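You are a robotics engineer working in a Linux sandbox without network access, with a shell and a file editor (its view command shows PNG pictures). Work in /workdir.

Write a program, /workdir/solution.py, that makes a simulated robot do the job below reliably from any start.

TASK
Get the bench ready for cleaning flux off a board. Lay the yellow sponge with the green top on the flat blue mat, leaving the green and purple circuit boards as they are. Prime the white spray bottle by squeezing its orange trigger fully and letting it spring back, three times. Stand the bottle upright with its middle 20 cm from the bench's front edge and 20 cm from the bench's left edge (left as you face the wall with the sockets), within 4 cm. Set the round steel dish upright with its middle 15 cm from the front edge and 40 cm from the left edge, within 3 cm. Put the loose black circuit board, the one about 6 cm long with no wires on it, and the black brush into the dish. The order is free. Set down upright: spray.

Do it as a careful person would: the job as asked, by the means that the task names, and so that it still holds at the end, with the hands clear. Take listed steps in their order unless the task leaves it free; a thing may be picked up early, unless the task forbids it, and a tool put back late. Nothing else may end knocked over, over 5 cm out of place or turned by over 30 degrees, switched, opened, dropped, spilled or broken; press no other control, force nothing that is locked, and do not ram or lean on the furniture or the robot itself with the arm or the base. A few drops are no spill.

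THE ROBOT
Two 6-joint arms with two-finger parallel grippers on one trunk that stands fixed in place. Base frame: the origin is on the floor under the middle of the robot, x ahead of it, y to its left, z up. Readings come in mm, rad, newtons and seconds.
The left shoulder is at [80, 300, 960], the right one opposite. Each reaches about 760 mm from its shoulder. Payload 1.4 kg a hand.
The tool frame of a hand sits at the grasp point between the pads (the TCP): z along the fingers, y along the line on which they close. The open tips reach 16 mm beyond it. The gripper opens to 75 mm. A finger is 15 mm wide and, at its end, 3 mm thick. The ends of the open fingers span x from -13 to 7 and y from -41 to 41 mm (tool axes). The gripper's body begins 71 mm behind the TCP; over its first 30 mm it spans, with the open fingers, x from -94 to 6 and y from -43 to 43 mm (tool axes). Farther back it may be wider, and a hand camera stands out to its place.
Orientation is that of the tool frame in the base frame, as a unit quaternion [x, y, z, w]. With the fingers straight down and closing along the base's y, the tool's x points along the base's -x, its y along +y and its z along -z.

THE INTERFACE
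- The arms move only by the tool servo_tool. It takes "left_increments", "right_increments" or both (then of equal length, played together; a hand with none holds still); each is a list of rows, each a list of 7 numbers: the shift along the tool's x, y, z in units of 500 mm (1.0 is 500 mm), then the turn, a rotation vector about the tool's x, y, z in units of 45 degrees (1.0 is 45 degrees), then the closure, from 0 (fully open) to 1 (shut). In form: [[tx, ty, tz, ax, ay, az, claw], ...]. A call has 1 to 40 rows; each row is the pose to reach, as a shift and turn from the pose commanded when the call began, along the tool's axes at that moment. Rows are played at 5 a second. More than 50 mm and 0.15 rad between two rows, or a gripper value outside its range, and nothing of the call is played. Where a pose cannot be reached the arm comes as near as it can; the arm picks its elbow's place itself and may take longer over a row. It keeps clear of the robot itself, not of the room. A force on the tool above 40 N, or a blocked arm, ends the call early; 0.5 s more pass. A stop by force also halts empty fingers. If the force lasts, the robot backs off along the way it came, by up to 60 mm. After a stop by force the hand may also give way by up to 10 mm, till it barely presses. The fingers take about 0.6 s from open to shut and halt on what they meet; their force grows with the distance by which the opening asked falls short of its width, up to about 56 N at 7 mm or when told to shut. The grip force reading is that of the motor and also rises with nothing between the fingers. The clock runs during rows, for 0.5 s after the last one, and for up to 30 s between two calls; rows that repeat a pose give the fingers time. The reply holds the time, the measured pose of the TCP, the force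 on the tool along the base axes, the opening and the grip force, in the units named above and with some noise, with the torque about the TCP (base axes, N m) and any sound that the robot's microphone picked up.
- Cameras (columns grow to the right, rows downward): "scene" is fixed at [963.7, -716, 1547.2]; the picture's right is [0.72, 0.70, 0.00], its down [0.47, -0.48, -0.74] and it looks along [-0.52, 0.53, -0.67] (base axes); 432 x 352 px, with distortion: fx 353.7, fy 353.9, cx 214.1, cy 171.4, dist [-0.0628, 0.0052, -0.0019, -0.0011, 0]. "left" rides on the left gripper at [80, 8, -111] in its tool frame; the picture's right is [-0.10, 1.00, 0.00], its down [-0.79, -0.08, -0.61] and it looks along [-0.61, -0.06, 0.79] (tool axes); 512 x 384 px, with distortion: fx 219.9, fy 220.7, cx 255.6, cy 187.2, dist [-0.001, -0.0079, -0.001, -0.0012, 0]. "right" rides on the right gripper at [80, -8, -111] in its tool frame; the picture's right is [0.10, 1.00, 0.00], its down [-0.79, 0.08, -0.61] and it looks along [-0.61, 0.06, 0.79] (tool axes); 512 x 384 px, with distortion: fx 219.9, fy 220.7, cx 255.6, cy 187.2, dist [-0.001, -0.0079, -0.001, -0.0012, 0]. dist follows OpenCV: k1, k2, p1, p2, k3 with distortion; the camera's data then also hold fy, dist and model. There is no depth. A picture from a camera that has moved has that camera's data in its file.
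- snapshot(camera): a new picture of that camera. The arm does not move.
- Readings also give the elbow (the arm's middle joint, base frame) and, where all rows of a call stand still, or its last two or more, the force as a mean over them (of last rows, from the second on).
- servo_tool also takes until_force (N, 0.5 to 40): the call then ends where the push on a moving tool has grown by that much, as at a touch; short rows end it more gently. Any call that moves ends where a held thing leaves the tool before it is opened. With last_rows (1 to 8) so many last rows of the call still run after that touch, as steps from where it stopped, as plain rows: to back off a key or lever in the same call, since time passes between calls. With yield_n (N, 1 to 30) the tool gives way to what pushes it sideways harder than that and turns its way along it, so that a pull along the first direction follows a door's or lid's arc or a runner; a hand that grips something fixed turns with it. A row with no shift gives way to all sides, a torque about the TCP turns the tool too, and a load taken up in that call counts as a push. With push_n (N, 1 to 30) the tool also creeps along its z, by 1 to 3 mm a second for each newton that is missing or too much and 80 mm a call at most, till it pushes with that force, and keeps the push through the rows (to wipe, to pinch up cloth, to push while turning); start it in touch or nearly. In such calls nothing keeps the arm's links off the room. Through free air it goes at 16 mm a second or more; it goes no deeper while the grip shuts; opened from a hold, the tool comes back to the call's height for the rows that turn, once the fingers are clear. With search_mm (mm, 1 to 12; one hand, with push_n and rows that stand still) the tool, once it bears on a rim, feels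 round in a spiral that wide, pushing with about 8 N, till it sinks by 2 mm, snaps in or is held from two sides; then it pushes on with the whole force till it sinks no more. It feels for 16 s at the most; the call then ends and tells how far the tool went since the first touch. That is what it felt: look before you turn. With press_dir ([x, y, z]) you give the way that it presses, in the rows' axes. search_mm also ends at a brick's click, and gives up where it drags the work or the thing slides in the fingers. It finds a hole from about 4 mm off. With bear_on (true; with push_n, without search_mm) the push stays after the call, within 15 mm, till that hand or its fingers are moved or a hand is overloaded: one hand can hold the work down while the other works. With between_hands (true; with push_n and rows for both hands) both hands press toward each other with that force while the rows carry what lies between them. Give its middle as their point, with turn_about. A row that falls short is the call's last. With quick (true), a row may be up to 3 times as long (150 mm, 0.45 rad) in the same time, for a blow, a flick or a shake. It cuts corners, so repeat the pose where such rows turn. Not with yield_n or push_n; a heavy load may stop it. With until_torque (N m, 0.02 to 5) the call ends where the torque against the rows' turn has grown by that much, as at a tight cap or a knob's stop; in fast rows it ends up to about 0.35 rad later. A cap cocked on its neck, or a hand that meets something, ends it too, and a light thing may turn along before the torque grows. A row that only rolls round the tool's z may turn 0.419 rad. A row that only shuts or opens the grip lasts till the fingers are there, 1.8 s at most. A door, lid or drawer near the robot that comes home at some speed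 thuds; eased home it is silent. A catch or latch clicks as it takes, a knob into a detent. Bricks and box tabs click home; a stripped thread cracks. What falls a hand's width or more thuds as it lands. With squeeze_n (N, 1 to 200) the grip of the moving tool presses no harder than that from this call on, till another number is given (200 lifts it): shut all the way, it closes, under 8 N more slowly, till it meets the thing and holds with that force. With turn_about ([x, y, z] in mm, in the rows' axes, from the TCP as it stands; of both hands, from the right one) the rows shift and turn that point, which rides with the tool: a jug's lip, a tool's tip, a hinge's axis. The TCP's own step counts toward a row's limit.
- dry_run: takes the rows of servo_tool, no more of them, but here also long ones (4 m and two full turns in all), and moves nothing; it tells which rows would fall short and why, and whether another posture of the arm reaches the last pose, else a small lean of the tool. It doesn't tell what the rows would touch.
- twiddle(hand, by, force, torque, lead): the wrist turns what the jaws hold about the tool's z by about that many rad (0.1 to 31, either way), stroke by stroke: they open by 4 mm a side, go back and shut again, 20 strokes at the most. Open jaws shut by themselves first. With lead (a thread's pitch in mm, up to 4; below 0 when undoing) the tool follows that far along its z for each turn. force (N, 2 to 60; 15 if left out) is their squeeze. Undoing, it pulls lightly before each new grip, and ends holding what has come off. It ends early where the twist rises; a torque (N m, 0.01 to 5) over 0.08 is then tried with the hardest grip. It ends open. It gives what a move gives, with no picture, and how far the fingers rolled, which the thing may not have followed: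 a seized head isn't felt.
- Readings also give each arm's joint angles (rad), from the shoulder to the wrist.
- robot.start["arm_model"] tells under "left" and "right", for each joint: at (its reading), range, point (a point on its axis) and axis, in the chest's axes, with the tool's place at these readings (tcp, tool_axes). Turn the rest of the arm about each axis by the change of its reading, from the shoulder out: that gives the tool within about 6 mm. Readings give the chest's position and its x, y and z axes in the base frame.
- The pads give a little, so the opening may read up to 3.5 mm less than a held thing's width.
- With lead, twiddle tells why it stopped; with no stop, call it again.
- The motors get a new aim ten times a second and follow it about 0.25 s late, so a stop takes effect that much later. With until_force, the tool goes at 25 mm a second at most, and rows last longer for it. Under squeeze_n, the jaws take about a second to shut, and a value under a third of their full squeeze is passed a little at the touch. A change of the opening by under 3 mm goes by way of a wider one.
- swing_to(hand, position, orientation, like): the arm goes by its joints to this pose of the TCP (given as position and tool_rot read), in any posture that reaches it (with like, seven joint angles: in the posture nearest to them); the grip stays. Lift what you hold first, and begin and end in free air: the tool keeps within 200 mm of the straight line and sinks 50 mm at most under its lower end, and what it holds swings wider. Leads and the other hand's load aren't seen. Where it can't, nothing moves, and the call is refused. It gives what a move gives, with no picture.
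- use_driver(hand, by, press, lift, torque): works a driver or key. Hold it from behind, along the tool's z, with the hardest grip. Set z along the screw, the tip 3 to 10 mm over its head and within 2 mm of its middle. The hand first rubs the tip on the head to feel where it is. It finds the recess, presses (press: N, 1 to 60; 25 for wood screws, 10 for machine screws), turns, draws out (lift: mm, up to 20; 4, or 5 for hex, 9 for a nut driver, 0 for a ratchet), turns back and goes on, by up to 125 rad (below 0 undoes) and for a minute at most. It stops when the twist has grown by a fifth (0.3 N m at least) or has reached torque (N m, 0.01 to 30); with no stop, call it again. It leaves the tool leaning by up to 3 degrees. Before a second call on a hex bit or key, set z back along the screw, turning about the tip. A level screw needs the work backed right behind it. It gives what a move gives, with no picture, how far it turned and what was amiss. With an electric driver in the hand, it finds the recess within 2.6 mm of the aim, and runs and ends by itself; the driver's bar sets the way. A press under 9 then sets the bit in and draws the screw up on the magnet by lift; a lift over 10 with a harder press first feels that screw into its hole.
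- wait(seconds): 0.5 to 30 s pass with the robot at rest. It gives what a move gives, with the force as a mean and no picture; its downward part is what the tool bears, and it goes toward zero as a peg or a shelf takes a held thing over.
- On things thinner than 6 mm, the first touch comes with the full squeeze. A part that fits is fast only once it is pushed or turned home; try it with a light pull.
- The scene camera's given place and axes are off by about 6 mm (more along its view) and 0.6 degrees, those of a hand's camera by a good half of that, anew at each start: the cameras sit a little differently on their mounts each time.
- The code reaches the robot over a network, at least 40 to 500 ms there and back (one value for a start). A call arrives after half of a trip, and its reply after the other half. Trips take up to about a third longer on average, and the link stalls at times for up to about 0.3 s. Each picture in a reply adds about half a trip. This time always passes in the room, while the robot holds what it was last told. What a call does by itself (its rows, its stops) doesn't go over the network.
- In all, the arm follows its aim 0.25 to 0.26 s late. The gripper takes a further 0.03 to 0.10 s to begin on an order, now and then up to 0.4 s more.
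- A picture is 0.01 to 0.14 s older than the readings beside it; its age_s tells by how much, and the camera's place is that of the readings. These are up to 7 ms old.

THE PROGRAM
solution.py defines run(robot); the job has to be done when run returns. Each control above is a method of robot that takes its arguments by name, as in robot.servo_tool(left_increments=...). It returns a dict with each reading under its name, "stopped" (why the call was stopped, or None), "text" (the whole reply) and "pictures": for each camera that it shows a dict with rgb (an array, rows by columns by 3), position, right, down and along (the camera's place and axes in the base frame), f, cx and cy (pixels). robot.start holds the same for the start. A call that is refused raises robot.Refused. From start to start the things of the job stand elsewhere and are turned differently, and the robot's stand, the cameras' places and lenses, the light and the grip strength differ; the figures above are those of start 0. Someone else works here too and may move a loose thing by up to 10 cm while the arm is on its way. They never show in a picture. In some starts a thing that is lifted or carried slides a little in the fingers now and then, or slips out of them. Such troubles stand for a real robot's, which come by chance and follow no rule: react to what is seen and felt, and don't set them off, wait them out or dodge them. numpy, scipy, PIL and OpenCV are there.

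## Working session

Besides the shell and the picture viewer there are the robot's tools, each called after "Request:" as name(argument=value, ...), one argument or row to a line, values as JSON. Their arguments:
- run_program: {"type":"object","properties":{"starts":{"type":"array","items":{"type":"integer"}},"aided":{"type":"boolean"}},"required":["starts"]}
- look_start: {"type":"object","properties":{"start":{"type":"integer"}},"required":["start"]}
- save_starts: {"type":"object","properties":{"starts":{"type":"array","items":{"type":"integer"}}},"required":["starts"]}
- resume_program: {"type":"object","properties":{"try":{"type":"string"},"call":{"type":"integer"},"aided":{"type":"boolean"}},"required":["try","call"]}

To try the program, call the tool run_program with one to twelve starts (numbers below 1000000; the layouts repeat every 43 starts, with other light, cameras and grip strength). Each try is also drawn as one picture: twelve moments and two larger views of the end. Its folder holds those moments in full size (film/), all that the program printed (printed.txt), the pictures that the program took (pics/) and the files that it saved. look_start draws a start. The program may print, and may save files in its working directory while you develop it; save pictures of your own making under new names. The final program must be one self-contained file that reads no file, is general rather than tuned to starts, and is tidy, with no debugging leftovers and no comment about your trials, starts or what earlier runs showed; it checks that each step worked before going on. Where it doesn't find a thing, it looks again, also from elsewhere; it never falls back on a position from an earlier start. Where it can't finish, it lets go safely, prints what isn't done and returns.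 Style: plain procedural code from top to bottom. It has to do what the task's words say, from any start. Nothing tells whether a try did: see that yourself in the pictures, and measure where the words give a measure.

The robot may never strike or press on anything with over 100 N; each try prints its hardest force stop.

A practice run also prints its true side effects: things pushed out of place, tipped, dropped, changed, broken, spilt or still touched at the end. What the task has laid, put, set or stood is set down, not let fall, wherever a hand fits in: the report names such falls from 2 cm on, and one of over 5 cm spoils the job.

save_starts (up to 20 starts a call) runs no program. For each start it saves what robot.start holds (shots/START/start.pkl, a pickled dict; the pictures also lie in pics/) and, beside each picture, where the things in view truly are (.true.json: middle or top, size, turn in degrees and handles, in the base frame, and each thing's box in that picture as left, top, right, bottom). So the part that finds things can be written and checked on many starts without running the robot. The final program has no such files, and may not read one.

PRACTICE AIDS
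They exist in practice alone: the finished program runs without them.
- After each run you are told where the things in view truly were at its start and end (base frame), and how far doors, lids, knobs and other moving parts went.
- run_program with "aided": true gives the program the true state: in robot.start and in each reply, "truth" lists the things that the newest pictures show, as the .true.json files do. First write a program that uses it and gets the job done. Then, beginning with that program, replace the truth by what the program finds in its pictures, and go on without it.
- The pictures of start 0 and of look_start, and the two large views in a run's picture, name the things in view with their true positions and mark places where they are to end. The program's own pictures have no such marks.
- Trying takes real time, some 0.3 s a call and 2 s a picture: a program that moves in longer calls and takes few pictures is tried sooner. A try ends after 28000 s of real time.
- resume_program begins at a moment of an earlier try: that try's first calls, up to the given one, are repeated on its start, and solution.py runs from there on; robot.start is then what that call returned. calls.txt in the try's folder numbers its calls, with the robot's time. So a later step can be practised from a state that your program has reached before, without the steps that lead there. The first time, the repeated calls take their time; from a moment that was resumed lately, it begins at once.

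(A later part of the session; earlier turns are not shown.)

```bash
cd /workdir; cat src/60_view* src/70_plan*
```

```text
# ---------------------------------------------------------------- looking from close by


def viewpoints(name, spot, rather):
    """Hands and joint angles from which a hand's camera sees a thing at this spot well, the best first."""
    found = []
    for hand in SIDE:
        place, axes = S["mount"][hand]
        sight = axes @ [0, -0.42, 1] / np.hypot(0.42, 1)
        distances = [270, 310] if name in ("dish", "brush") else [200, 230, 270, 320]
        aside, tilt, distance = grid(np.arange(-1.2, 1.3, 0.2), np.arange(-0.2, 1.2, 0.1), distances)
        azimuth = np.arctan2(*(spot - foot(hand))[1::-1]) + aside
        R = aim(azimuth, tilt)
        eye = spot - distance[:, None] * (R @ sight)
        q, room = solve(hand, eye - R @ place, R)
        cost = 0.3 * np.abs(aside) + distance / 200 + np.abs(tilt - (0.8 if name == "bottle" else 0.0)) - (hand == rather)
        if name == "bottle" and name in S["things"]:
            cost += 0.7 * np.abs(np.cos(azimuth - S["things"][name][2]))
        usable = (room > 10) & ~cramped(q) & (clearance(hand, q) > (60 if name == "bottle" else 35))
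        found += [(cost[k], hand, q[k]) for k in np.flatnonzero(usable) if name == "bottle" or not hidden(eye[k], spot[None])]
    return [entry[1:] for entry in sorted(found, key=lambda entry: entry[0])]


def close_views(name, spot, count, rather=None):
    """Pictures of a spot, taken one after the other from places well apart."""
    choices = viewpoints(name, np.r_[spot[:2], BENCH + (185 if name == "bottle" else 15)], rather)
    for _ in range(count):
        if not choices:
            break
        hand, q = choices[0]
        choices = [(other, q_other) for other, q_other in choices if other != hand or np.abs(q_other - q).max() > 0.6]
        if park(other_hand(hand)) and travel(hand, q):
            yield look(hand)


def other_hand(hand):
    return "left" if hand == "right" else "right"


def apart(a, b, period=2 * np.pi):
    """How far two poses are from each other; a turn counts by how far it moves a point 40 mm from the middle."""
    return np.hypot(np.linalg.norm((a - b)[:2]), 40 * wrap(a[2] - b[2], period))


def note(name, pose):
    """Notes where a thing is now. What lies in the dish goes with it."""
    for other in contents() if name == "dish" else []:
        S["things"][other] = S["things"][other] + (pose - S["things"][name]) * [1, 1, 0]
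    S["things"][name] = pose
    S["seen close"].discard(name)


def keep(name, pose, view):
    """Notes a sighting. One from afar does not replace one from close by that it bears out."""
    S["seen"].add(name)
    before = S["things"].get(name)
    if view["name"] == "scene" and name in S["seen close"] and np.linalg.norm((pose - before)[:2]) < 12:
        return
    if before is not None and name != "bottle":  # the others are handled the same both ways round
        pose = np.r_[pose[:2], before[2] + (name != "dish") * wrap(pose[2] - before[2], np.pi)]
    note(name, pose)
    if view["name"] != "scene":
        S["seen close"].add(name)


def spot_in(name, view, anywhere=False, within=130.0):
    """Looks for a thing in a picture, first where it was last seen. Tells whether it is there."""
    if name in MOVABLE:
        areas = [(S["things"][name], within)] if name in S["things"] else []
        areas += [(None, 0)] * anywhere
    else:
        areas = [(S["mat"], 110)]
    empty = [pose for other, pose in S["empty"] if other == name and view["name"] == "scene"]
    for near, reach in areas:
        found = locate(name, view, near, reach)
        if name in S["seen close"] and name in MOVABLE and name != "bottle":  # a shadow may match as well as the thing itself
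            found.sort(key=lambda entry: 0.012 * min(apart(entry[0], S["things"][name], np.pi), 15) - entry[1])
        for pose, _ in found:
            if all(np.linalg.norm((pose - other)[:2]) > 15 for other in empty):
                keep(name, pose, view)
                return True
    return False


def confirm(name):
    """Looks with the hands' cameras where a thing was last seen. If it is not there, the scene camera is not believed there again."""
    pose = S["things"][name]
    if any(spot_in(name, view) for view in close_views(name, pose, 3)):
        return True
    S["empty"].append((name, pose))
    S["seen"].discard(name)
    return False


def search(name):
    """Looks for a thing with the hands' cameras: where it was last seen, then all along the bench. Tells whether it is found."""
    spots = [(S["things"][name], 2)] if name in S["things"] else []
    if name in MOVABLE:
        spots += [(on_bench(back, right), 1) for back in (130, 300) for right in range(100, 1000, 200)]
    else:
        spots += [(S["mat"], 2)]
    return any(spot_in(name, view, True) for spot, count in spots for view in close_views(name, spot, count))


def look_into_dish():
    """Looks in the dish for the brush and the board, unless they have been seen elsewhere."""
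    for view in close_views("dish", S["things"]["dish"], 3):
        spot_in("dish", view, within=36)
        for name in [name for name in ("brush", "board") if name not in S["seen"]]:
            pose, score = locate_in_dish(name, view)
            report("in dish", name, score)  # debug
            if score > 0.65:
                keep(name, pose, view)
        if S["seen"] >= set(IN_DISH):
            break


# ---------------------------------------------------------------- planning

PINCH, TIP = np.array([2.0, 0.0, 10.0]), np.array([6.7, 0.0, 16.0])
TILTS = [0.0, 0.2, 0.4, 0.55, 0.7, 0.8, 0.87]
HANG = {"bottle": 13.0, "dish": 10.0}  # how much lower a heavy thing may hang than the readings tell


def grip_table(spots, heights, R, width, opening, cost, skew=0.0):
    """Grips that pinch at these spots, with the fingertips this high above the bench."""
    p = spots - R @ PINCH
    p[:, 2] = BENCH + heights - (R @ TIP)[:, 2]
    return [dict(zip(("p", "R", "width", "opening", "cost", "skew"), values))
            for values in zip(p, R, *[np.broadcast_to(column, len(p)) for column in (width, opening, cost, skew)])]


def grips(name):
    """The ways to hold a thing, in its own frame. A skew grip turns the thing by that much as the fingers shut."""
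    if name == "sponge":
        azimuth, tilt, back = grid([0, np.pi], TILTS, [0, 12, 24])
        return grip_table(-back[:, None] * heading(azimuth), 13, aim(azimuth, tilt), 64, OPEN, tilt + (back / 18) ** 2)
    if name == "board":
        side, tilt, back, skew = grid(range(4), TILTS, [-2, 6, 14], [0, -0.2, 0.2, -0.4, 0.4])
        across = side % 2 == 0
        cost = tilt + np.where(across, (back / 12) ** 2, 0.5 + (back / 5) ** 2) + 3 * np.abs(skew) * np.where(across, 1, 2)
        return grip_table(-back[:, None] * heading(side * np.pi / 2), 2.5, aim(side * np.pi / 2, tilt), np.where(across, 29, 52),
                          np.where(across, 52 + 30 * np.abs(skew), OPEN), cost, skew)
    if name == "brush":
        azimuth, tilt, along, skew = grid([0, np.pi], TILTS, [0, -18, 18], [0, -0.25, 0.25, -0.5, 0.5])
        return grip_table(along[:, None] * heading(0 * along), 2.5, aim(azimuth, tilt), 9, 40 + 30 * np.abs(skew),
                          tilt + np.abs(along) / 25 + 3 * np.abs(skew), skew)
    if name == "dish":
        angle, side, tilt = grid(np.arange(24) * np.pi / 12, [-1, 1], TILTS[:5])
        R = turn(2, angle) @ turn(1, 0.3) @ aim(side * np.pi / 2, tilt)
        return grip_table(69.5 * heading(angle), 20, R, 3, 36, tilt)
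    azimuth, tilt, skew = grid([0, np.pi], [0.6, 0.8, 1.0, 1.2, 1.4], [0, -0.22, 0.22, -0.45, 0.45])
    blind = (azimuth == 0) * np.maximum(1 - tilt, 0)  # from high up behind it, the head hides its orange parts
    head = [dict(p=(BENCH + 208) * UP, R=aim(a, t), width=22, opening=OPEN, cost=1.5 * (t - 0.6) + 2.5 * abs(k) + 4 * b, skew=k)
            for a, t, k, b in zip(azimuth, tilt, skew, blind) if abs(k) < 0.3 or a == 0 or t < 0.9]
    side, lean, tilt = grid([-1, 1], [-0.15, 0, 0.15], [1.35, 1.5])
    return head + [dict(p=(BENCH + 156) * UP - 7 * R[:, 2], R=R, width=31, opening=47, cost=2.8 + abs(k), skew=0)
                   for R, k in zip(aim(side * (np.pi / 2 - lean), tilt), lean)]


def trigger_grips():
    """The ways to have one finger before the trigger and the other behind the neck, under the head's tail."""
    side, tilt = grid([-1, 1], [1.35, 1.5])
    return [dict(p=[14, 0, BENCH + 149] + 2 * R[:, 2], R=R, width=62, opening=OPEN, cost=3 * (1.5 - t), skew=0)
            for R, t in zip(aim(side * np.pi / 2, tilt), tilt)]


def hand_at(grip, poses, lift=0.0):
    """Where the hand is when it holds a thing at these poses."""
    R = turn(2, poses[..., 2])
    return R @ grip["p"] + poses * [1, 1, 0] + np.multiply.outer(lift, UP), R @ grip["R"]


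def as_held(grip, pose):
    """The pose that a thing takes when the fingers shut on it."""
    spot = (grip["p"] + grip["R"] @ PINCH)[:2]
    return np.r_[pose[:2] + (turn(2, pose[2]) - turn(2, pose[2] + grip["skew"]))[:2, :2] @ spot, pose[2] + grip["skew"]]


def way_out(name, R):
    """From a grip to the free air next to it."""
    if name == "bottle":
        return -85 * R[..., 2]
    return 60 * UP - 25 * R[..., 2] * [1, 1, 0]


def reach_room(hand, name, grip, poses, lift, width):
    """Room to reach and clearance from other things for the hand at a thing and on its way in."""
    p, R = hand_at(grip, poses, lift)
    q, room = solve(hand, np.array([p + share * way_out(name, R) for share in (0, 0.4, 1)]), np.array([R] * 3))
    room = np.where(cramped(q), -1, room).min(0)
    return room, (clearance(hand, q, width, name).min(0) if np.any(room > 0) else room)


def footprint(name):
    """Points on the outline and the underside of a thing."""
    x, y = grid(*[np.arange(-78, 79, 3.0)] * 2)
    points = np.c_[x, y, 0 * x + BENCH]
    depth = -np.min([outside(points, np.zeros(3), shape) for shape in SHAPES[name]], 0)
    return points[(depth >= 0) & (((depth < 3) & ((x + y) % 6 == 0)) | ((x % 18 == 0) & (y % 18 == 0)))]


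def spread_out(name, poses, lift):
    """The footprint at each of these poses."""
    return footprint(name) @ np.swapaxes(turn(2, poses[..., 2]), -1, -2) + (poses * [1, 1, 0] + np.multiply.outer(lift, UP))[..., None, :]


def thing_gap(name, poses, lift):
    return gaps(spread_out(name, poses, lift), name, False).min(-1)


def goal_spot(name):
    return on_bench(*{"bottle": (200, 200), "dish": (150, 400)}[name])


def middle_ahead(name):
    """How far ahead of its pose a thing's middle will be in the end; each squeeze draws the bottle a little toward its trigger."""
    return (17.0 - 4 * S["squeezes"]) * (name == "bottle")


def goals(name):
    """Poses at which a thing may be set down for good, the height of the surface there and the cost of each."""
    if name == "sponge":
        u, v, yaw = grid(np.arange(-124, 125, 4.0), np.arange(-56, 57, 4.0), np.arange(18) * np.pi / 18)
        poses = placed(np.c_[u, v, 0 * u], S["mat"]) + np.outer(yaw + S["mat"][2], UP)
        poses = poses[np.min([outside(poses, S["things"][board], SHAPES[board][0]) for board in ("green", "purple")], 0) > 36]
        x, y = grid(np.linspace(-44, 44, 9), np.linspace(-30, 30, 11))
        under = np.c_[x, y, 0 * x] @ np.swapaxes(turn(2, poses[:, 2]), 1, 2) + poses[:, None] * [1, 1, 0]
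        share = ramp(outside(under, S["mat"], (0, *MAT_SIZE / 2, 0)), 3, -3).mean(1)
        poses, share = poses[share > 0.62], share[share > 0.62]
        gap = thing_gap(name, poses, 0.0)
        poses, cost = poses[gap > 4.5], (14 * (1 - share) + 0.3 * np.maximum(9 - gap, 0))[gap > 4.5]
        return np.vstack([poses, poses + np.pi * UP]), MAT_TOP - BENCH, np.r_[cost, cost]
    if name in IN_DISH:
        yaw, side = grid(np.arange(36) * np.pi / 18, [-1, 1] if name == "board" else [0])
        poses = S["things"]["dish"] * [1, 1, 0] + 31 * side[:, None] * heading(yaw + np.pi / 2) + np.outer(yaw, UP)
        other = "brush" if name == "board" else "board"
        if in_dish(other):
            gap = outside(spread_out(name, poses, 0.0), S["things"][other], SHAPES[other][0]).min(-1)
            return poses, IN_DISH[name], 0.3 * np.maximum(7 - gap, 0)
        toward = np.arctan2(*(S["things"]["dish"] - foot("right"))[1::-1])
        return poses, IN_DISH[name], 1.5 * wrap(yaw - toward, np.pi) ** 2
    angle, off, yaw = grid(np.arange(6) * np.pi / 3, [0, 12], np.arange(24) * np.pi / 12)
    distinct = (off > 0) | (angle == 0)
    poses = goal_spot(name) * [1, 1, 0] + off[:, None] * heading(angle) + np.outer(yaw, UP) - middle_ahead(name) * heading(yaw)
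    poses, cost = poses[distinct], off[distinct] / 8
    if name == "bottle" and S["squeezes"] < 3:
        ease = np.max([np.minimum(*reach_room(hand, name, grip, poses, 0.0, OPEN)) for hand in SIDE for grip in trigger_grips()], 0)
        toward = np.arctan2(*(goal_spot(name) - foot("left"))[1::-1])
        cost += 5 * (ease < 12) + wrap(poses[:, 2] - toward - np.pi / 2, np.pi) ** 2 + 0.3 * (np.sin(poses[:, 2]) < 0)
        cost += 1.5 * (np.cos(poses[:, 2] - np.arctan2(*(goal_spot(name) - S["eye"])[1::-1])) > 0.88)
    cost += 0.3 * np.maximum(8 - outside(spread_out(name, poses, 0.0), S["mat"], (0, *MAT_SIZE / 2, 0)).min(-1), 0)
    free = thing_gap(name, poses, 0.0) > 8
    return poses[free], 0.0, cost[free]


def spare_spots(name):
    """Free places on the bench where a thing can wait, as goals gives them."""
    back, right, yaw = grid(np.arange(90, 300, 40), np.arange(70, 850, 45), np.arange(12) * np.pi / 6)
    poses = np.array([on_bench(*spot) for spot in zip(back, right)]) * [1, 1, 0] + np.outer(yaw, UP)
    free = (thing_gap(name, poses, 0.0) > 35) & (outside(poses, S["mat"], (0, *MAT_SIZE / 2, 0)) > 75)
    for other in ("bottle", "dish"):
        free &= (other == name) | (np.linalg.norm((poses - goal_spot(other))[:, :2], axis=1) > 150)
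    return poses[free], 0.0, np.linalg.norm((poses - S["things"][name])[free, :2], axis=1) / 200


def surface(name):
    """How high above the bench a thing lies."""
    return IN_DISH[name] if in_dish(name) else (MAT_TOP - BENCH) * on_mat(S["things"][name], -10)


def carry_path(hand, name, grip, start, goal):
    """Poses and heights along which a held thing goes to its goal, as low as the things on the way let it; or None."""
    best, hang = (np.inf, None), HANG.get(name, 0.0)
    lifts = np.array([20.0, 29, 38, 48, 58, 70]) + hang
    across = np.cross((goal - start) * [1, 1, 0], UP)
    across /= np.linalg.norm(across) + 1e-6
    short = wrap(goal[2] - start[2])
    for bow, twist in zip(*grid([0, -90, 90, -180, 180], [short, short - np.copysign(2 * np.pi, short)])):
        share = np.linspace(0, 1, int((np.linalg.norm((goal - start)[:2]) + 2 * abs(bow)) / 20 + abs(twist) / 0.08) + 3)[:, None]
        poses = start + share * np.r_[(goal - start)[:2], twist] + bow * np.sin(np.pi * share) * across
        back = (poses[:, :2] - S["bench"][:2]) @ heading(S["bench"][2])[:2]
        left = (poses[:, :2] - S["bench"][:2]) @ heading(S["bench"][2] + np.pi / 2)[:2]
        if abs(bow) / 6 >= best[0] or back.min() < min(back[0], back[-1], 60) - 1 or left.max() > max(left[0], left[-1], -60) + 1:
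            continue
        stack = np.broadcast_to(poses[:, None], (len(poses), len(lifts), 3))
        q, room = solve(hand, *hand_at(grip, stack, lifts))
        if room.max(1).min() < 0:
            continue
        gap = np.minimum(thing_gap(name, stack, lifts - hang), clearance(hand, q, grip["width"], name))
        need = np.minimum(12, np.minimum(gap[0].max() - 1 + 40 * share, gap[-1].max() - 1 + 40 * (1 - share)))
        if not (gap >= need).any(1).all():
            continue
        least = lifts[(gap >= need).argmax(1)]
        if name in IN_DISH and np.linalg.norm((goal - S["things"]["dish"])[:2]) < 58:
            least[-1] = max(least[-1], 58)
        steps = np.abs(np.subtract.outer(np.arange(len(poses)), np.arange(len(poses))))
        heights = (least - 12 * np.maximum(steps - 1, 0)).max(1)
        q, room = solve(hand, *hand_at(grip, poses, heights))
        cost = heights.max() * (3 if hang else 0.5) + abs(bow) / 6
        if room.min() > 2 and np.abs(np.diff(q, axis=0)).max() < 0.4 and not cramped(q).any() and cost < best[0]:
            best = cost, (poses, heights)
    return best[1]


def strain(room, gap):
    """The cost of working close to the arm's limits or to other things."""
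    return np.where((room > 3) & (gap > 1), np.maximum(15 - room, 0) / 8 + np.maximum(14 - gap, 0) / 6, np.inf)


def ease_at(hand, name, grip, poses, level, costs):
    """The cost of setting a thing down, or taking it up, at each of the poses; only the most promising are fully checked."""
    total = costs + strain(solve(hand, *hand_at(grip, poses, level))[1], 99)
    order = np.argsort(total)[:60]
    room, gap = reach_room(hand, name, grip, poses[order], level, min(grip["width"] + 12, OPEN))
    checked = np.full(len(poses), np.inf)
    checked[order] = total[order] + strain(room + 99 * (room > 3), gap + 8)
    return checked


def load_point(grip):
    """Where the weight of the held thing acts, in the tool frame."""
    return -(grip["p"] * [1, 1, 0]) @ grip["R"]


def droop(name, hand, grip, poses):
    """The cost of bearing a thing at these poses where the arm gives so far under it that it may count as blocked."""
    worst = 0.0
    for q in solve(hand, *hand_at(grip, poses))[0] if name == "bottle" else []:
        R = chain(hand, np.array([q, q - GIVE * levers(hand, q, load_point(grip))]))[1]
        worst = max(worst, Rotation.from_matrix(R[0].T @ R[1]).magnitude())
    return 80 * max(worst - 0.155, 0)


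def taking_cost(name, hand, grip):
    """The cost of bringing a hand to a grip on a thing where it lies. Grips like those that have failed cost more."""
    pose = as_held(grip, S["things"][name])
    p, R = hand_at(grip, pose)
    if solve(hand, p, R)[1] < 0:
        return np.inf
    cost = grip["cost"] + strain(*reach_room(hand, name, grip, pose, surface(name), grip["opening"]))
    cost += 0.8 * sum((name, hand) == miss[:2] and np.linalg.norm(miss[2] - grip["R"]) < 0.4 for miss in S["misses"])
    return cost + 9 * any(name == "dish" and outside(p, S["things"][other], SHAPES[other][0]) < 28 for other in contents())


def plan(name, targets):
    """The best hand, grip and goal for moving a thing to one of the targets; or None."""
    poses, level, costs = targets
    options = []
    for hand in SIDE if len(poses) else []:
        for grip in grips(name):
            start, cost = as_held(grip, S["things"][name]), taking_cost(name, hand, grip)
            if np.isfinite(cost):
                total = cost + ease_at(hand, name, grip, poses, level, costs + 0.15 * np.abs(wrap(poses[:, 2] - start[2])))
                options += [(total[k] + droop(name, hand, grip, np.array([start, poses[k]])), hand, grip, start, poses[k])
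                            for k in np.argsort(total)[:12:4] if np.isfinite(total[k])]
    for cost, hand, grip, start, goal in sorted(options, key=lambda option: option[0])[:40]:
        path = carry_path(hand, name, grip, start, goal)
        if path is not None:
            return {"name": name, "hand": hand, "grip": grip, "goal": goal, "level": level, "path": path, "cost": cost}
    return None


def out_of_the_way(other, move):
    """Targets for a thing at which it does not hinder a planned move."""
    p, R = hand_at(move["grip"], *move["path"])
    p, R = np.vstack([p, p + way_out(move["name"], R)]), np.vstack([R, R])
    p, R, arm = true_chain(move["hand"], solve(move["hand"], p, R)[0])
    balls = hand_balls(OPEN)
    swept = np.concatenate([p[:, None] + balls[:, :3] @ np.swapaxes(R, 1, 2), arm], 1)
    radii = np.broadcast_to(np.r_[balls[:, 3], np.full(arm.shape[1], 42)], swept.shape[:2])
    low = swept[..., 2] - radii < BENCH + SHAPES[other][-1][4] + 25
    poses, level, costs = spare_spots(other)
    if other in HANG:
        final = goals(other)
        poses, costs = np.vstack([poses, final[0]]), np.r_[costs + 3, final[2]]
    gap = np.array([(outside(swept[low], pose, SHAPES[other][0]) - radii[low]).min(initial=99) for pose in poses])
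    free = (gap > 15) & (np.linalg.norm((poses - S["things"][other])[:, :2], axis=1) > 30)
    return poses[free], level, (costs + np.maximum(35 - gap, 0) / 10)[free]


def next_move(name, loose):
    """The move that brings a thing to its goal; else one that takes a loose thing out of its way, or lays it down for a better grip."""
    targets = goals(name)
    loose = [other for other in loose if other != name and other in S["seen"] and not in_dish(other)
             and not (other == "dish" and name in IN_DISH)]
    if not len(targets[0]):
        for other in loose if name in HANG else []:
            if outside(spread_out(other, S["things"][other], 0.0), goal_spot(name), (0, 0, 0, 65 if name == "bottle" else 85)).min() < 0:
                return plan(other, spare_spots(other))
        return None
    direct = plan(name, targets)
    endings = [(grip["cost"] + ease_at(hand, name, grip, *targets).min(), hand, grip) for hand in SIDE for grip in grips(name)
               if name == "sponge" or (direct is None and not grip["skew"])]
    endings = sorted([ending for ending in endings if np.isfinite(ending[0])], key=lambda ending: ending[0])
    enough = min([ending[0] - 4.2 for ending in endings] + [targets[2].min()]) + 6.5 if name == "sponge" else 7.0
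    if direct and (direct["cost"] < enough or S["detours"].get(name, 0) > 2):
        return direct
    S["detours"][name] = S["detours"].get(name, 0) + 1
    for other in loose:
        pose = S["things"].pop(other)
        freed = plan(name, goals(name))
        S["things"][other] = pose
        move = freed and freed["cost"] < enough and plan(other, out_of_the_way(other, freed))
        if move:
            return move
    poses, level, costs = spare_spots(name)
    onward = [cost + ease_at(hand, name, grip, poses, level, costs) for cost, hand, grip in endings[:12] if cost < enough]
    return (onward and plan(name, (poses, level, np.min(onward, 0)))) or direct
```

```bash
cd /workdir; cat src/80_do* src/90_main*
```

```text
# ---------------------------------------------------------------- handling

SQUEEZE = {"sponge": 3.5, "board": 30, "brush": 35, "dish": 200, "bottle": 200}
RELEASE = {"sponge": 11, "board": 12, "brush": 12, "dish": 20, "bottle": 50}  # how much wider than the thing the fingers open
WEIGHT = {"bottle": 1.0, "dish": 0.65}


def lag(hand):
    """How far the hand is from where it is aimed."""
    return hand_pose(hand)[0] - aimed(hand)[0]


def grip_pose(name, grip):
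    return hand_at(grip, as_held(grip, S["things"][name]), surface(name))


def look_again(name, hand, views):
    """Measures a thing from the hand that stands before it. Tells whether it is still where it was."""
    before = S["things"][name]
    views.append(look(hand))
    if name == "bottle":
        across = np.cross(aimed(hand)[1][:, 2], UP)
        pose, score = fit_bottle(views, before, across / np.linalg.norm(across))
        report("fit", pose - before, score)  # debug
        if score > 0.5:
            keep(name, pose, views[-1])
            return apart(pose, before) < 25
    if not spot_in(name, views[-1]):
        report("not seen", name)  # debug
        S["doubt"].add(name)
        return False
    report("hover", name, S["things"][name] - before)  # debug
    return name != "bottle" and apart(S["things"][name], before) < 20


def reach_for(name, hand, grip):
    """Puts the open fingers round a thing, looking at it on the way. If that fails, takes them away again and tells so."""
    views = []
    for view in close_views(name, S["things"][name], 2, hand) if name == "bottle" else []:
        if spot_in(name, view):
            views.append(view)
            break
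    p, R = grip_pose(name, grip)
    q, room = solve(hand, p + way_out(name, R), R)
    if room < 0 or clearance(hand, q) < 0 or not (park(other_hand(hand)) and travel(hand, q)):
        return False
    for share, step in ((0.6, 12), (0, 7)):
        S["tag"] = f"hover {share} {name}"  # debug
        if not look_again(name, hand, views):
            break
        room, gap = reach_room(hand, name, grip, as_held(grip, S["things"][name]), surface(name), grip["opening"])
        if room < -1 or gap < -3:
            report("no room", room, gap)  # debug
            break
        p, R = grip_pose(name, grip)
        if share == 0:
            set_grip(hand, grip["opening"], 1)
        if not straight(hand, p + share * way_out(name, R), R, step) or np.linalg.norm(lag(hand)) > 20:
            report("blocked", lag(hand))  # debug
            break
        settle(hand, 1.5, 3 if share else 2)
        if np.linalg.norm(lag(hand)) > 7:
            report("blocked", lag(hand))  # debug
            break
        if share == 0:
            return True
    back_out(name, hand, aimed(hand)[0] - p)
    return False


def centre_on_bottle(hand, grip):
    """Goes with the bottle's neck between the open fingers, until it leans on neither of them."""
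    for _ in range(4):
        pose, score = refit_bottle(look(hand), S["things"]["bottle"])
        if score < 0.55:
            return
        note("bottle", pose)
        (p, R), (now_p, now_R) = hand_at(grip, pose), hand_pose(hand)
        report("centre", (p - now_p) @ R, Rotation.from_matrix(R.T @ now_R).magnitude(), score)  # debug
        askew = Rotation.from_matrix(R.T @ now_R).magnitude() > 0.25 and solve(hand, p, R)[1] > 0
        if abs((p - now_p) @ R[:, 1]) < 2.5 and np.linalg.norm(p - now_p) < 5 and not askew:
            return
        straight(hand, p, R if askew else aimed(hand)[1], 4)
        settle(hand, 1.5, 2)


def let_go(name, hand, grip):
    """Hands a thing's weight over to what it stands on, opens the fingers and takes them away."""
    if S[hand]["load"]:
        follow(hand, [S[hand]["aim"]] * 6, load=0.0)
    open_to(hand, min(grip["width"] + RELEASE[name], grip["opening"]))
    report("opened", lag(hand), S["reply"][hand + "_force"])  # debug
    if name == "bottle" and grip["opening"] < 60:  # round the neck, the fingers first have to get clear of the head above them
        p, R = aimed(hand)
        straight(hand, p - 10 * UP - 7 * R[:, 2], R, 5)
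        centre_on_bottle(hand, dict(grip, p=grip["p"] - 10 * UP - 7 * grip["R"][:, 2]))
    back_out(name, hand)


def back_out(name, hand, already=0.0):
    """Takes the open fingers away from a thing and opens them fully."""
    p, R = aimed(hand)
    straight(hand, p + way_out(name, R) - already, R, 12)
    set_grip(hand, OPEN, 1)
    swing(hand, S[hand]["aim"])


def holds(hand, grip):
    """Whether the fingers stand as far apart as the thing makes them; a sponge gives a good deal."""
    least = 36 if grip["width"] > 60 else max(grip["width"] - 6, 1)
    return least < S["reply"][hand + "_grip_width"] < grip["width"] + 6


def held_pose(hand, grip):
    """Where the thing in the hand is."""
    p, R = hand_pose(hand)
    turned = R @ grip["R"].T
    yaw = np.arctan2(turned[1, 0], turned[0, 0])
    return np.r_[(p - turn(2, yaw) @ grip["p"])[:2], yaw]


def carry(hand, grip, poses, heights):
    """Lifts the held thing and takes it along a path, a stretch at a time. Tells whether it arrived."""
    q = solve(hand, *hand_at(grip, poses, heights))[0]
    stops = not straight(hand, *hand_at(grip, poses[0], heights[0]), 8)
    report("  lifted", lag(hand), S["reply"][hand + "_force"])  # debug
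    for first in range(1, len(q), 8):
        if holds(hand, grip):
            settle(hand, 5, 3)
        if stops > 2 or not holds(hand, grip) or np.linalg.norm(lag(hand)) > 20:
            return False
        stretch = list(q[first:first + 8])
        stops += not follow(hand, stretch + stretch[-1:])
        carried()  # debug
    if holds(hand, grip):
        settle(hand, 3, 2)
    return holds(hand, grip) and np.linalg.norm((held_pose(hand, grip) - poses[-1])[:2]) < 25


def over_dish(hand, goal):
    """The goal, put right by a last look at the dish; or None if the dish is not there."""
    before = S["things"]["dish"]
    if not (spot_in("dish", look(hand), within=21) or spot_in("dish", look("scene"))):
        return None
    moved = (S["things"]["dish"] - before) * [1, 1, 0]
    report("dish", moved)  # debug
    return goal + moved if np.linalg.norm(moved) < 25 else None


def lower(name, hand, grip, pose, level):
    """Lowers the held thing until the surface bears it. Tells whether its way down was free."""
    p, R = hand_at(grip, pose, level)
    straight(hand, np.r_[p[:2], aimed(hand)[0][2]], R, 8)
    straight(hand, p + (9 + HANG.get(name, 0)) * UP, R, 8)
    report("above", lag(hand), S["reply"][hand + "_force"])  # debug
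    if name in IN_DISH and lag(hand)[2] > 14:
        return False
    settle(hand, 2, 3)
    report("settled", lag(hand), S["reply"][hand + "_force"])  # debug
    straight(hand, p - (0 if name in HANG else 3) * UP, R, 4)
    report("down", lag(hand), S["reply"][hand + "_force"])  # debug
    return True


def shift(move):
    """Picks a thing up and sets it down as planned; where it can't go there, puts it back. Tells whether it got there."""
    name, hand, grip, goal = move["name"], move["hand"], move["grip"], move["goal"]
    report("move", name, hand, S["things"][name], goal, move["cost"], np.arccos(-grip["R"][2, 2]), grip["width"], move["path"][1].max())  # debug
    if not reach_for(name, hand, grip):
        return False
    start, level = as_held(grip, S["things"][name]), surface(name)
    path = carry_path(hand, name, grip, start, goal)
    if path is not None:
        set_grip(hand, 0, 2, squeeze_n=SQUEEZE[name])
    report("grip", path is not None, S["reply"][hand + "_grip_width"], S["reply"][hand + "_gripper_force"], lag(hand))  # debug
    if path is None or not holds(hand, grip):
        open_to(hand, grip["opening"])
        back_out(name, hand)
        return False
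    if name in WEIGHT:
        S[hand]["load at"] = load_point(grip)
        follow(hand, [S[hand]["aim"]] * 6, load=WEIGHT[name])
        report("  borne", lag(hand), S["reply"][hand + "_force"])  # debug
    arrived = carry(hand, grip, *path)
    report("carried", arrived, S["reply"][hand + "_grip_width"], lag(hand))  # debug
    S["tag"] = "held " + name  # debug
    if arrived and name in IN_DISH and move["level"] > 0:
        goal = over_dish(hand, goal)
    else:  # debug
        look(hand)  # debug
    arrived = arrived and goal is not None and lower(name, hand, grip, goal, move["level"])
    if not arrived and holds(hand, grip):
        here = np.linalg.norm((path[0] - held_pose(hand, grip)) * [1, 1, 0], axis=1).argmin()
        back = carry(hand, grip, path[0][here::-1], path[1][here::-1])
        if holds(hand, grip):
            lower(name, hand, grip, start if back else held_pose(hand, grip), level)
    note(name, held_pose(hand, grip))
    let_go(name, hand, grip)
    S["tag"] = "left " + name  # debug
    if name in ("sponge", "dish"):
        spot_in(name, look(hand), within=30)
    else:  # debug
        look(hand)  # debug
    return arrived


def prime(hand, grip):
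    """Squeezes the trigger to its stop and lets it come back, until three strokes are counted. Tells whether they are."""
    report("prime", hand, np.arccos(-grip["R"][2, 2]))  # debug
    if not reach_for("bottle", hand, grip):
        return False
    S["tag"] = "priming"  # debug
    look(hand)  # debug
    while S["squeezes"] < 3:
        squeezed = set_grip(hand, 0, 5, squeeze_n=32)
        report("trigger", squeezed, S["reply"][hand + "_gripper_force"], trig(), lag(hand))  # debug
        set_grip(hand, min(squeezed + 7, OPEN), 1)
        pushes_back = S["reply"][hand + "_gripper_force"] > 1.5
        report("  half", S["reply"][hand + "_grip_width"], S["reply"][hand + "_gripper_force"], trig())  # debug
        set_grip(hand, OPEN, 5)
        centre_on_bottle(hand, grip)
        report("  open", trig())  # debug
        if not (43 < squeezed < 55 and pushes_back):
            break
        S["squeezes"] += 1
    back_out("bottle", hand)
    S["seen close"].discard("bottle")
    return S["squeezes"] >= 3


# ---------------------------------------------------------------- the job

ROUNDS = 20
JOBS = {"sponge": "laying the sponge on the mat", "bottle": "standing the bottle at its place", "priming": "priming the bottle",
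        "dish": "setting the dish at its place", "board": "putting the board into the dish", "brush": "putting the brush into the dish"}


def glance():
    """Parks the arms and notes what the scene camera shows outside the dish. Gives the picture."""
    for hand in SIDE:
        park(hand)
    S["tag"] = "review"  # debug
    view, settled = look("scene"), contents()
    S["seen"], mat = set(), find_mat(view)
    if mat is not None and np.linalg.norm((mat - S["mat"])[:2]) > 10:
        report("mat", mat - S["mat"])  # debug
        for name in {"green", "purple"} & set(S["things"]):
            note(name, S["things"][name] + (mat - S["mat"]) * [1, 1, 0])
        S["mat"] = mat
    if "sponge" in S["things"] and on_mat(S["things"]["sponge"], -30):  # its green top could pass for a board's
        settled += [name for name in ("green", "purple") if name in S["things"]]
    for name in HIDDEN_BY:
        if name not in settled:
            spot_in(name, view, True)
    check()  # debug
    S["tag"] = "search"  # debug
    if "bottle" not in S["seen"]:
        search("bottle")
    return view


def review():
    """Finds all things anew, with the hands' cameras where the scene camera does not show them."""
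    seen_close = set(S["seen close"])
    view = glance()
    for name in sorted((S["doubt"] | (seen_close - S["seen close"])) & S["seen"] & set(MOVABLE)):
        report("confirm", name)  # debug
        confirm(name)
    S["doubt"] = set()
    if ("dish" in S["seen"] or search("dish")) and not S["seen"] >= set(IN_DISH):
        S["tag"] = "inside"  # debug
        look_into_dish()
    S["tag"] = "search"  # debug
    for name in HIDDEN_BY:
        if name not in S["seen"] and name not in HANG and (name in MOVABLE or name not in S["things"]):
            report("search", name)  # debug
            if not (in_dish(name) and spot_in(name, view, True)):
                search(name)


def finished(job):
    if job == "priming":
        return S["squeezes"] >= 3
    if job not in S["seen"]:
        return False
    pose = S["things"][job]
    if job in IN_DISH:
        return in_dish(job)
    if job == "sponge":
        boards = [name for name in ("green", "purple") if name in S["things"]]
        return on_mat(pose, 4) and all(outside(spread_out(job, pose, 0.0), S["things"][name], SHAPES[name][0]).min() > -5 for name in boards)
    middle = pose[:2] + middle_ahead(job) * heading(pose[2])[:2]
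    return np.linalg.norm(middle - goal_spot(job)[:2]) < (26 if job == "bottle" else 23 if contents() else 18)


def attempt(job, loose, last_resort):
    """Makes one move toward a job, for which the loose things may be shifted. Tells whether there was one to make."""
    name = "bottle" if job == "priming" else job
    needed = {name, *{"sponge": ["green", "purple"], "board": ["dish"], "brush": ["dish"]}.get(job, [])}
    if name not in S["seen"] or not needed <= set(S["things"]):
        return False
    if job == "priming":
        cost, hand, grip = min([(taking_cost(name, hand, grip), hand, grip) for hand in SIDE for grip in trigger_grips()], key=lambda c: c[0])
        if cost < 4:
            if not prime(hand, grip):
                S["misses"].append((name, hand, grip["R"]))
            return True
        if not last_resort:
            return False
    move = next_move(name, loose)
    if not move:
        return False
    S["urgent"] = job if move["name"] != name else None
    if not shift(move):
        S["misses"].append((move["name"], move["hand"], move["grip"]["R"]))
    return True


def get_bearings():
    """Finds the mat and the bench, and measures the errors of arms and cameras. Tells whether that worked."""
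    spot_in("bottle", make_view("scene", S["robot"].start["pictures"]["scene"]), True)
    for hand in ("right", "left"):
        park(hand)
    for seed in range(4):
        view = look("scene")
        mat = find_mat(view)
        front = None if mat is None else find_front(view, mat)
        if front is None:
            continue
        S["mat"], S["bench"] = mat, front
        glance()
        S["tag"] = "cal"  # debug
        if survey(seed):
            S["seen close"], S["calibrated"] = set(), True
            return True
    return False


def run(robot):
    begin(robot)
    if not get_bearings():
        print("Nothing is done: the mat and the bench's edges could not be made out.")
        return
    for tries_left in range(ROUNDS, -1, -1):
        review()
        jobs = sorted([job for job in JOBS if not finished(job)], key=lambda job: job != S["urgent"])
        unfinished = [name for name in MOVABLE if name in jobs]
        if not (tries_left and (any(attempt(job, unfinished, False) for job in jobs) or any(attempt(job, MOVABLE, True) for job in jobs))):
            break
    for hand in SIDE:
        park(hand)
    print("Not done: " + "; ".join(JOBS[job] for job in jobs) + "." if jobs else "All done.")
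    final()  # debug
```

```bash
cd /workdir; cat dev/lib.py dev/aid.py dev/t2.py dev/stress.py dev/ed.py dev/an.sh dev/tr.sh; cat dev/k4.py; ps aux | grep stress | head
```

```text
import os; os.environ['OMP_NUM_THREADS']='1'; os.environ['OPENBLAS_NUM_THREADS']='1'
import glob,sys,time,pickle,json
sys.path.insert(0,'/workdir/dev')
from common import load,truth
from mont import mont,log
for f in sorted(glob.glob('/workdir/src/[0-9]*.py')): exec(compile(open(f).read(),f,'exec'))
np.set_printoptions(precision=2,suppress=True,linewidth=200)
def reset():
    S.clear(); S.update({'mount':{},'things':{},'arm':{h:ARM_MEAN.copy() for h in SIDE},'scene':np.zeros(6),'eye':np.array([963.7,-716,1547.]),'seen':set(),'squeezes':0,'misses':[],'detours':{},'seen close':set(),'empty':[],'urgent':None,'doubt':set(),'calibrated':True})
def tbench(s):
    B=truth(s).get('bench left corner',{'top':[500,70]})['top'];return np.array([B[0]-170,B[1]+230,0])
def tpose(t): return np.array([*t['centre'][:2],np.radians(t['yaw'])])
def dots(im,uv,k=1,col=(255,0,0)):
    for p in np.reshape(uv,(-1,2)):
        cv2.circle(im,(int(round((p[0]+.5)*k-.5)),int(round((p[1]+.5)*k-.5))),1,col,-1)
def img(v,k=1): return cv2.resize(np.clip(v['rgb'],0,255).astype(np.uint8),None,fx=k,fy=k,interpolation=cv2.INTER_CUBIC)
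def restore(e):
    reset(); S.update(pickle.loads(pickle.dumps(e['state']))); S['reply']=e['reply']
    return make_view(e['name'],e['pic'])
def state(n,s): return pickle.load(open(f'/workdir/runs/{n:03d}_start{s}/state.pkl','rb'))
def recal(n,s):
    L=log(n,s);st=state(n,s);reset();S['mount']=st['mount'];S['things']=st['things'];S['reply']=L[0]['reply']
    vs=[make_view(e['name'],e['pic']) for e in L if e['tag']=='cal']
    S['mat']=find_mat(vs[-1]);S['bench']=find_front(vs[-1],S['mat'])
    t=time.time();print(calibrate(vs[-1],vs[:-1]),time.time()-t,S['mat'],S['bench'])
    return L
def plane(v,o,a,b,ra,rb,k=4,gain=1.2):
    A,B=np.meshgrid(np.arange(*ra,1/k),np.arange(*rb,1/k)[::-1]);P=o+A[...,None]*a+B[...,None]*b
    im=np.clip(sample(v['rgb'],project(v,P))*gain,0,255).astype(np.uint8).copy()
    for x in range(ra[0],ra[1],10):
        for z in range(rb[0],rb[1],10): cv2.circle(im,(int((x-ra[0])*k),int((rb[1]-z)*k)),1,(0,0,255),-1)
        if x%20==0: cv2.putText(im,str(x),(int((x-ra[0])*k)-8,im.shape[0]-4),0,0.4,(255,0,0))
    for z in range(rb[0],rb[1],20): cv2.putText(im,str(z),(0,int((rb[1]-z)*k)+4),0,0.4,(255,0,0))
    return im
NAMES={"bottle":"flux remover spray","dish":"parts dish","board":"spare controller board","brush":"flux brush","sponge":"sponge","green":"green power board","purple":"purple pasted board"}
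def tp(T,n):
    t=T.get(NAMES[n])
    if t is None: return None
    c=np.array(t['centre'][:2]);a=np.radians(t.get('yaw',0))
    if n=='bottle': a+=np.pi;c=c-10*heading(a)[:2]
    if n=='sponge': a=box_of(np.array(t['corners']))[0][2]
    return np.r_[c,a]
def perr(n,p,t):
    d=p-t;d[2]=0 if n=='dish' else np.degrees(wrap(d[2],2*np.pi if n in('bottle','brush') else np.pi));return d
def draw(im,v,n,pose,k=1):
    if n=='dish': dots(im,project(v,np.r_[pose[:2],RIM_TOP]+RIM*heading(np.arange(40)*np.pi/20)),k);return
    for part,sh in MODELS[n][0]:
        h=cv2.convexHull(np.round(((project(v,placed(part,pose))+.5)*k-.5)*4).astype(np.int32));cv2.polylines(im,[h],True,(255,0,0) if sh else (0,0,255),1,cv2.LINE_AA,2)
def use(n,s):
    L=log(n,s);st=state(n,s);reset();S.update(st);return L
def mk(e):
    S['reply']=e['reply'];return make_view(e['name'],e['pic'])
def true_world(s):
    reset();T=truth(s);S['bench']=tbench(s)*1.0;S['mat']=tpose(T['blue heat-proof board']);S['squeezes']=0;S['misses']=[];S['seen']=set(NAMES);S['detours']={}
    for n in NAMES:
        if tp(T,n) is not None: S['things'][n]=tp(T,n)
    m=S['mat']
    S['things']['green']=placed(np.array([-40.,0,0]),m)+[0,0,m[2]+0.1];S['things']['purple']=placed(np.array([65.,-10,0]),m)+[0,0,m[2]-0.14]
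def share(p):
    x,y=grid(np.linspace(-46,46,24),np.linspace(-31,31,17));return (outside(placed(np.c_[x,y,0*x],p),S['mat'],(0,130,70,0))<0).mean()
def report(*a): print(*a)
def rawpics(n,s):
    out={}
    for f in sorted(glob.glob(f'/workdir/runs/{n:03d}_start{s}/pics/*.png')):
        k,c=f.split('/')[-1][:-4].split('_');d=json.load(open(f[:-4]+'.json'));d['rgb']=cv2.imread(f)[...,::-1].copy();out[int(k),c]=d
    return out
def rawcal(n,s):
    """Calibrates from the pictures of an unaided try; gives its pictures."""
    P=rawpics(n,s)
    class Rb: start=load(s)
    begin(Rb)
    rep=dict(Rb.start)
    for h in SIDE:
        sd=SIDE[h];rep[h+'_joint angles']=np.insert(angles(h,np.array([200.0,-sd*420,1060]),aim(-sd*0.7,0.35))[0],2,0)
    S['reply']=rep
    keys=[k for k in P if k[0]>0];sc=[i for i,k in enumerate(keys) if k[1]=='scene']
    v=make_view('scene',P[keys[sc[0]]]);S['mat']=find_mat(v);S['bench']=find_front(v,S['mat'])
    vs=[make_view(k[1],P[k]) for k in keys[sc[1]+1:sc[2]+1]]
    calibrate(vs[-1],vs[:-1]);S['calibrated']=True
    return P


import pickle
np.set_printoptions(precision=1, suppress=True, linewidth=200)
LOG = []
TRUE = {}
NAMES = {"bottle": "flux remover spray", "dish": "parts dish", "board": "spare controller board", "brush": "flux brush", "sponge": "sponge"}
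def look(name):
    r = S["robot"].snapshot(camera=name)
    v = make_view(name, r["pictures"][name])
    TRUE.clear(); TRUE.update({t["name"]: t for t in r.get("truth") or []})
    LOG.append(dict(tag=S.get("tag"), pic=dict(r["pictures"][name], rgb=cv2.imencode(".png", r["pictures"][name]["rgb"])[1]), name=name, truth=r.get("truth"), reply={k: x for k, x in S["reply"].items() if k not in ("pictures", "text")},
                    state={k: pickle.loads(pickle.dumps(S[k])) for k in ("arm", "scene", "mount", "things", "mat", "bench", "left", "right", "seen", "squeezes") if k in S}))
    return v
def trig():
    return [t["now"] for t in S["reply"].get("truth") or [] if "trigger" in t["name"]]
def report(*a):
    line = " ".join(f"{x:.2f}" if isinstance(x, float) else str(np.array(x)) if isinstance(x, list) else str(x) for x in a)
    open("trace.txt", "a").write(f"{S['reply']['t']:.0f} {line}\n")
def check():
    out = []
    for n, k in NAMES.items():
        if n not in S["seen"]: out.append(n + " unseen")
        if k in TRUE and n in S["things"]:
            t = TRUE[k]; c = np.array(t["centre"][:2]); a = np.radians(t.get("yaw", 0))
            if n == "bottle": c = c + 10 * heading(a)[:2]
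            out.append(f"{n} {(S['things'][n][:2] - c).round()} z{t['centre'][2]:.0f} t{t.get('tilt')}")
    report("check", " | ".join(out))
_run = run
def run(robot):
    try:
        _run(robot)
    finally:
        pickle.dump(LOG, open("log.pkl", "wb"))
        pickle.dump({k: S[k] for k in S if k not in ("robot", "reply", "debug views")}, open("state.pkl", "wb"))
_follow = follow
def follow(hand, path, **options):
    before = joints(hand); a0 = S[hand]["aim"]
    ok = _follow(hand, path, **options)
    st = S[hand]
    open("joints.txt", "a").write(f"{S['reply']['t']:.1f} {hand[0]} n{len(path)} " + " ".join(str((1000 * x).round().astype(int).tolist()).replace(" ", "") for x in (st["aim"], st["aim"] - a0, joints(hand) - before, joints(hand) - st["aim"], st["lead"], st["trim"])) + f" {lag(hand).round(1).tolist()}\n".replace(", ", ","))
    return ok
def carried():
    T = {t["name"]: t for t in S["reply"].get("truth") or []}
    hand = "left" if S["left"]["grip"] > 0.5 else "right"
    out = [f"{n} {np.array(T[k]['centre']).round()} y{T[k].get('yaw')} t{T[k].get('tilt')}" for n, k in NAMES.items() if k in T and np.linalg.norm((T[k]["centre"] - hand_pose(hand)[0])[:2]) < 80]
    report("  seg", lag(hand), S["reply"][hand + "_grip_width"], hand_pose(hand)[0].round(), *out)
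def final():
    S["tag"] = "final"; look("scene"); report("final", S["squeezes"])
from lib import *
import lib
for s in map(int,sys.argv[1:]):
    true_world(s);line=[f'{s:2d}'];S['seen']=set(S['things'])
    def shift(P):
        global t
        g=P['grip'];path=P['path'];m=P['name'];note(m,P['goal'])
        line.append(f"{m[:3]}{'' if finished(m) else '*'} {P['hand'][0]} c{P['cost']:.1f} t{np.arccos(-g['R'][2,2]):.1f} w{g['width']} h{path[1].max():.0f}"+(f" {time.time()-t:.0f}s" if time.time()-t>8 else ''))
        if m=='sponge' and finished(m): line[-1]+=f" cov{share(P['goal']):.2f}"
        return True
    def prime(hand,grip):
        S['squeezes']=3;line.append(f"P {hand[0]}{taking_cost('bottle',hand,grip):.1f}");return True
    lib.shift=shift;lib.prime=prime
    for k in range(14):
        t=time.time()
        jobs = sorted([job for job in JOBS if not finished(job)], key=lambda job: job != S["urgent"])
        unfinished = [name for name in MOVABLE if name in jobs]
        if not (any(attempt(job, unfinished, False) for job in jobs) or any(attempt(job, MOVABLE, True) for job in jobs)): break
    print(" | ".join(line),jobs or '',flush=True)
from lib import *
import lib
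from multiprocessing import Pool
BOX={'sponge':((30,210),(150,390)),'bottle':((40,300),(40,180)),'dish':((55,170),(460,720)),'board':((190,350),(470,750)),'brush':((40,260),(630,900))}
def ok(n,p):
    S['things'].pop(n,None)
    back,left=(p[:2]-S['bench'][:2])
    if back<{'sponge':28,'dish':50}.get(n,40) or left>-40: return False
    r=min(np.linalg.norm(p[:2]-foot(h)[:2]) for h in SIDE)
    if r>{'sponge':600,'bottle':620,'dish':560,'board':700,'brush':630}[n]: return False
    pts=spread_out(n,p,0.0)
    return gaps(pts,n,False).min()>8 and outside(pts,S['mat'],(0,130,70,0)).min()>3
def world(seed):
    rng=np.random.default_rng(seed);true_world(0);S['seen']=set(S['things'])
    S['bench']=np.array([rng.choice([280,330,330,330,380,380]),rng.choice([300,350,350,400,400,400,450,550],p=[.17,.12,.12,.17,.17,.17,.055,.025]),0.])
    m=S['bench']+[345,-320,-np.pi/2]
    if rng.random()<.15: m+=[rng.uniform(-30,10),rng.uniform(-85,45),rng.uniform(-.09,.09)+np.pi*rng.integers(2)]
    S['mat']=m;S['things']={'green':placed(np.array([-40.,0,0]),m)+[0,0,m[2]+0.1],'purple':placed(np.array([65.,-10,0]),m)+[0,0,m[2]-0.14]}
    for n,(a,b) in BOX.items():
        while True:
            p=S['bench']+[rng.uniform(*a),-rng.uniform(*b),rng.uniform(-np.pi,np.pi)]
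            if ok(n,p): break
        S['things'][n]=p
    moved=''
    if seed%2:
        n=rng.choice(list(BOX));p0=S['things'][n]
        while True:
            p=p0+rng.uniform(40,100)*heading(rng.uniform(0,7))
            if ok(n,p): break
        S['things'][n]=p;moved=n
    return moved
def one(seed):
    moved=world(seed);line=[f'{seed} {S["bench"][:2].astype(int)} {moved}'];t=[0];n=[0]
    start={k:v.copy() for k,v in S['things'].items()}
    def shift(P):
        g=P['grip'];path=P['path'];m=P['name'];note(m,P['goal']);n[0]+=1
        line.append(f"{m[:3]}{'' if finished(m) else '*'} {P['hand'][0]} c{P['cost']:.1f} t{np.arccos(-g['R'][2,2]):.1f} l{abs(g['R'][2,1]):.1f} w{g['width']} h{path[1].max():.0f}"+(f" {time.time()-t[0]:.0f}s" if time.time()-t[0]>15 else ''))
        if m=='sponge' and finished(m): line[-1]+=f" cov{share(P['goal']):.2f}"
        return True
    def prime(hand,grip):
        S['squeezes']=3;line.append(f"P {hand[0]}{taking_cost('bottle',hand,grip):.1f}");return True
    lib.shift=shift;lib.prime=prime
    for k in range(16):
        t[0]=time.time()
        jobs = sorted([job for job in JOBS if not finished(job)], key=lambda job: job != S["urgent"])
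        unfinished = [name for name in MOVABLE if name in jobs]
        if not (any(attempt(job, unfinished, False) for job in jobs) or any(attempt(job, MOVABLE, True) for job in jobs)): break
    return ('FAIL ' if jobs else 'ok ')+f'n{n[0]} '+" | ".join(line)+(' '+str({j:start[j].round(1).tolist() for j in jobs if j in start})+str(jobs) if jobs else '')
if __name__=='__main__':
    seeds=range(int(sys.argv[1]),int(sys.argv[2])) if sys.argv[1]!='l' else list(map(int,sys.argv[2:]))
    with Pool(2) as p:
        for r in p.imap(one,seeds): print(r,flush=True)
def sub(f, a, b, n=1):
    import glob; f=glob.glob(f'/workdir/src/{f}*')[0]
    s=open(f).read(); assert s.count(a)>=1, (f,a); assert n==0 or s.count(a)==n,(f,a,s.count(a)); open(f,'w').write(s.replace(a,b))
def between(f, a, b, new):
    import glob; f=glob.glob(f'/workdir/src/{f}*')[0]
    s=open(f).read(); i=s.index(a); j=s.index(b,i+1) if b else len(s); open(f,'w').write(s[:i]+new+s[j:])
# anomalies of a run
for d in /workdir/runs/$(printf %03d $1)_start*; do
echo "== ${d##*start}: $(grep -E ' (move|prime) ' $d/trace.txt | awk '{printf "%s ", ($2=="move")?$3:"prime"}')| strokes $(grep -c ' trigger .*\[20' $d/trace.txt)/$(grep -c ' trigger ' $d/trace.txt)"
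grep -E 'stopped|not seen|blocked|no room|carried False|grip False|confirm|search|slow| mat ' $d/trace.txt | cut -c1-110
python3 - $d <<'P'
import sys,re,numpy as np
for l in open(sys.argv[1]+'/trace.txt'):
    m=re.match(r'\d+ (hover \w+|fit|dish) \[(.*?)\]',l)
    if m and np.hypot(*np.array(m.group(2).split(),float)[:2])>12: print(l.strip()[:100])
P
done
for d in /workdir/runs/$(printf %03d $1)_start${2:-*}; do echo "== $d"; grep -Ev "${3:- (in|opened|above) }" $d/trace.txt | cut -c1-${4:-170}; cat $d/printed.txt | tail -n 8; done
from lib import *
L=log(31,40);ims=[]
for i,e in enumerate(L):
    if e['tag'] and e['tag'].startswith('hover') and 'sponge' in e['tag']:
        v=restore(e);im=img(v);T={t['name']:t for t in e['truth']}
        f=locate('sponge',v,S['things']['sponge'])
        old=SURE['sponge'];SURE['sponge']=0.2;f2=locate('sponge',v,S['things']['sponge']);SURE['sponge']=old
        print(i,e['tag'],[(p.round(1),round(float(s),2)) for p,s in f2[:2]])
        if f2: draw(im,v,'sponge',f2[0][0])
        vv,col=prepared('sponge',v)[0]
        m=np.dstack([col*255,col*255,vv['covered']*160]).astype(np.uint8)
        ims.append(np.hstack([im,m]))
cv2.imwrite('a.png',np.vstack(ims[:4])[...,::-1])
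agent     6952  0.0  0.0   4320  2636 ?        S    02:35   0:00 grep stress
```

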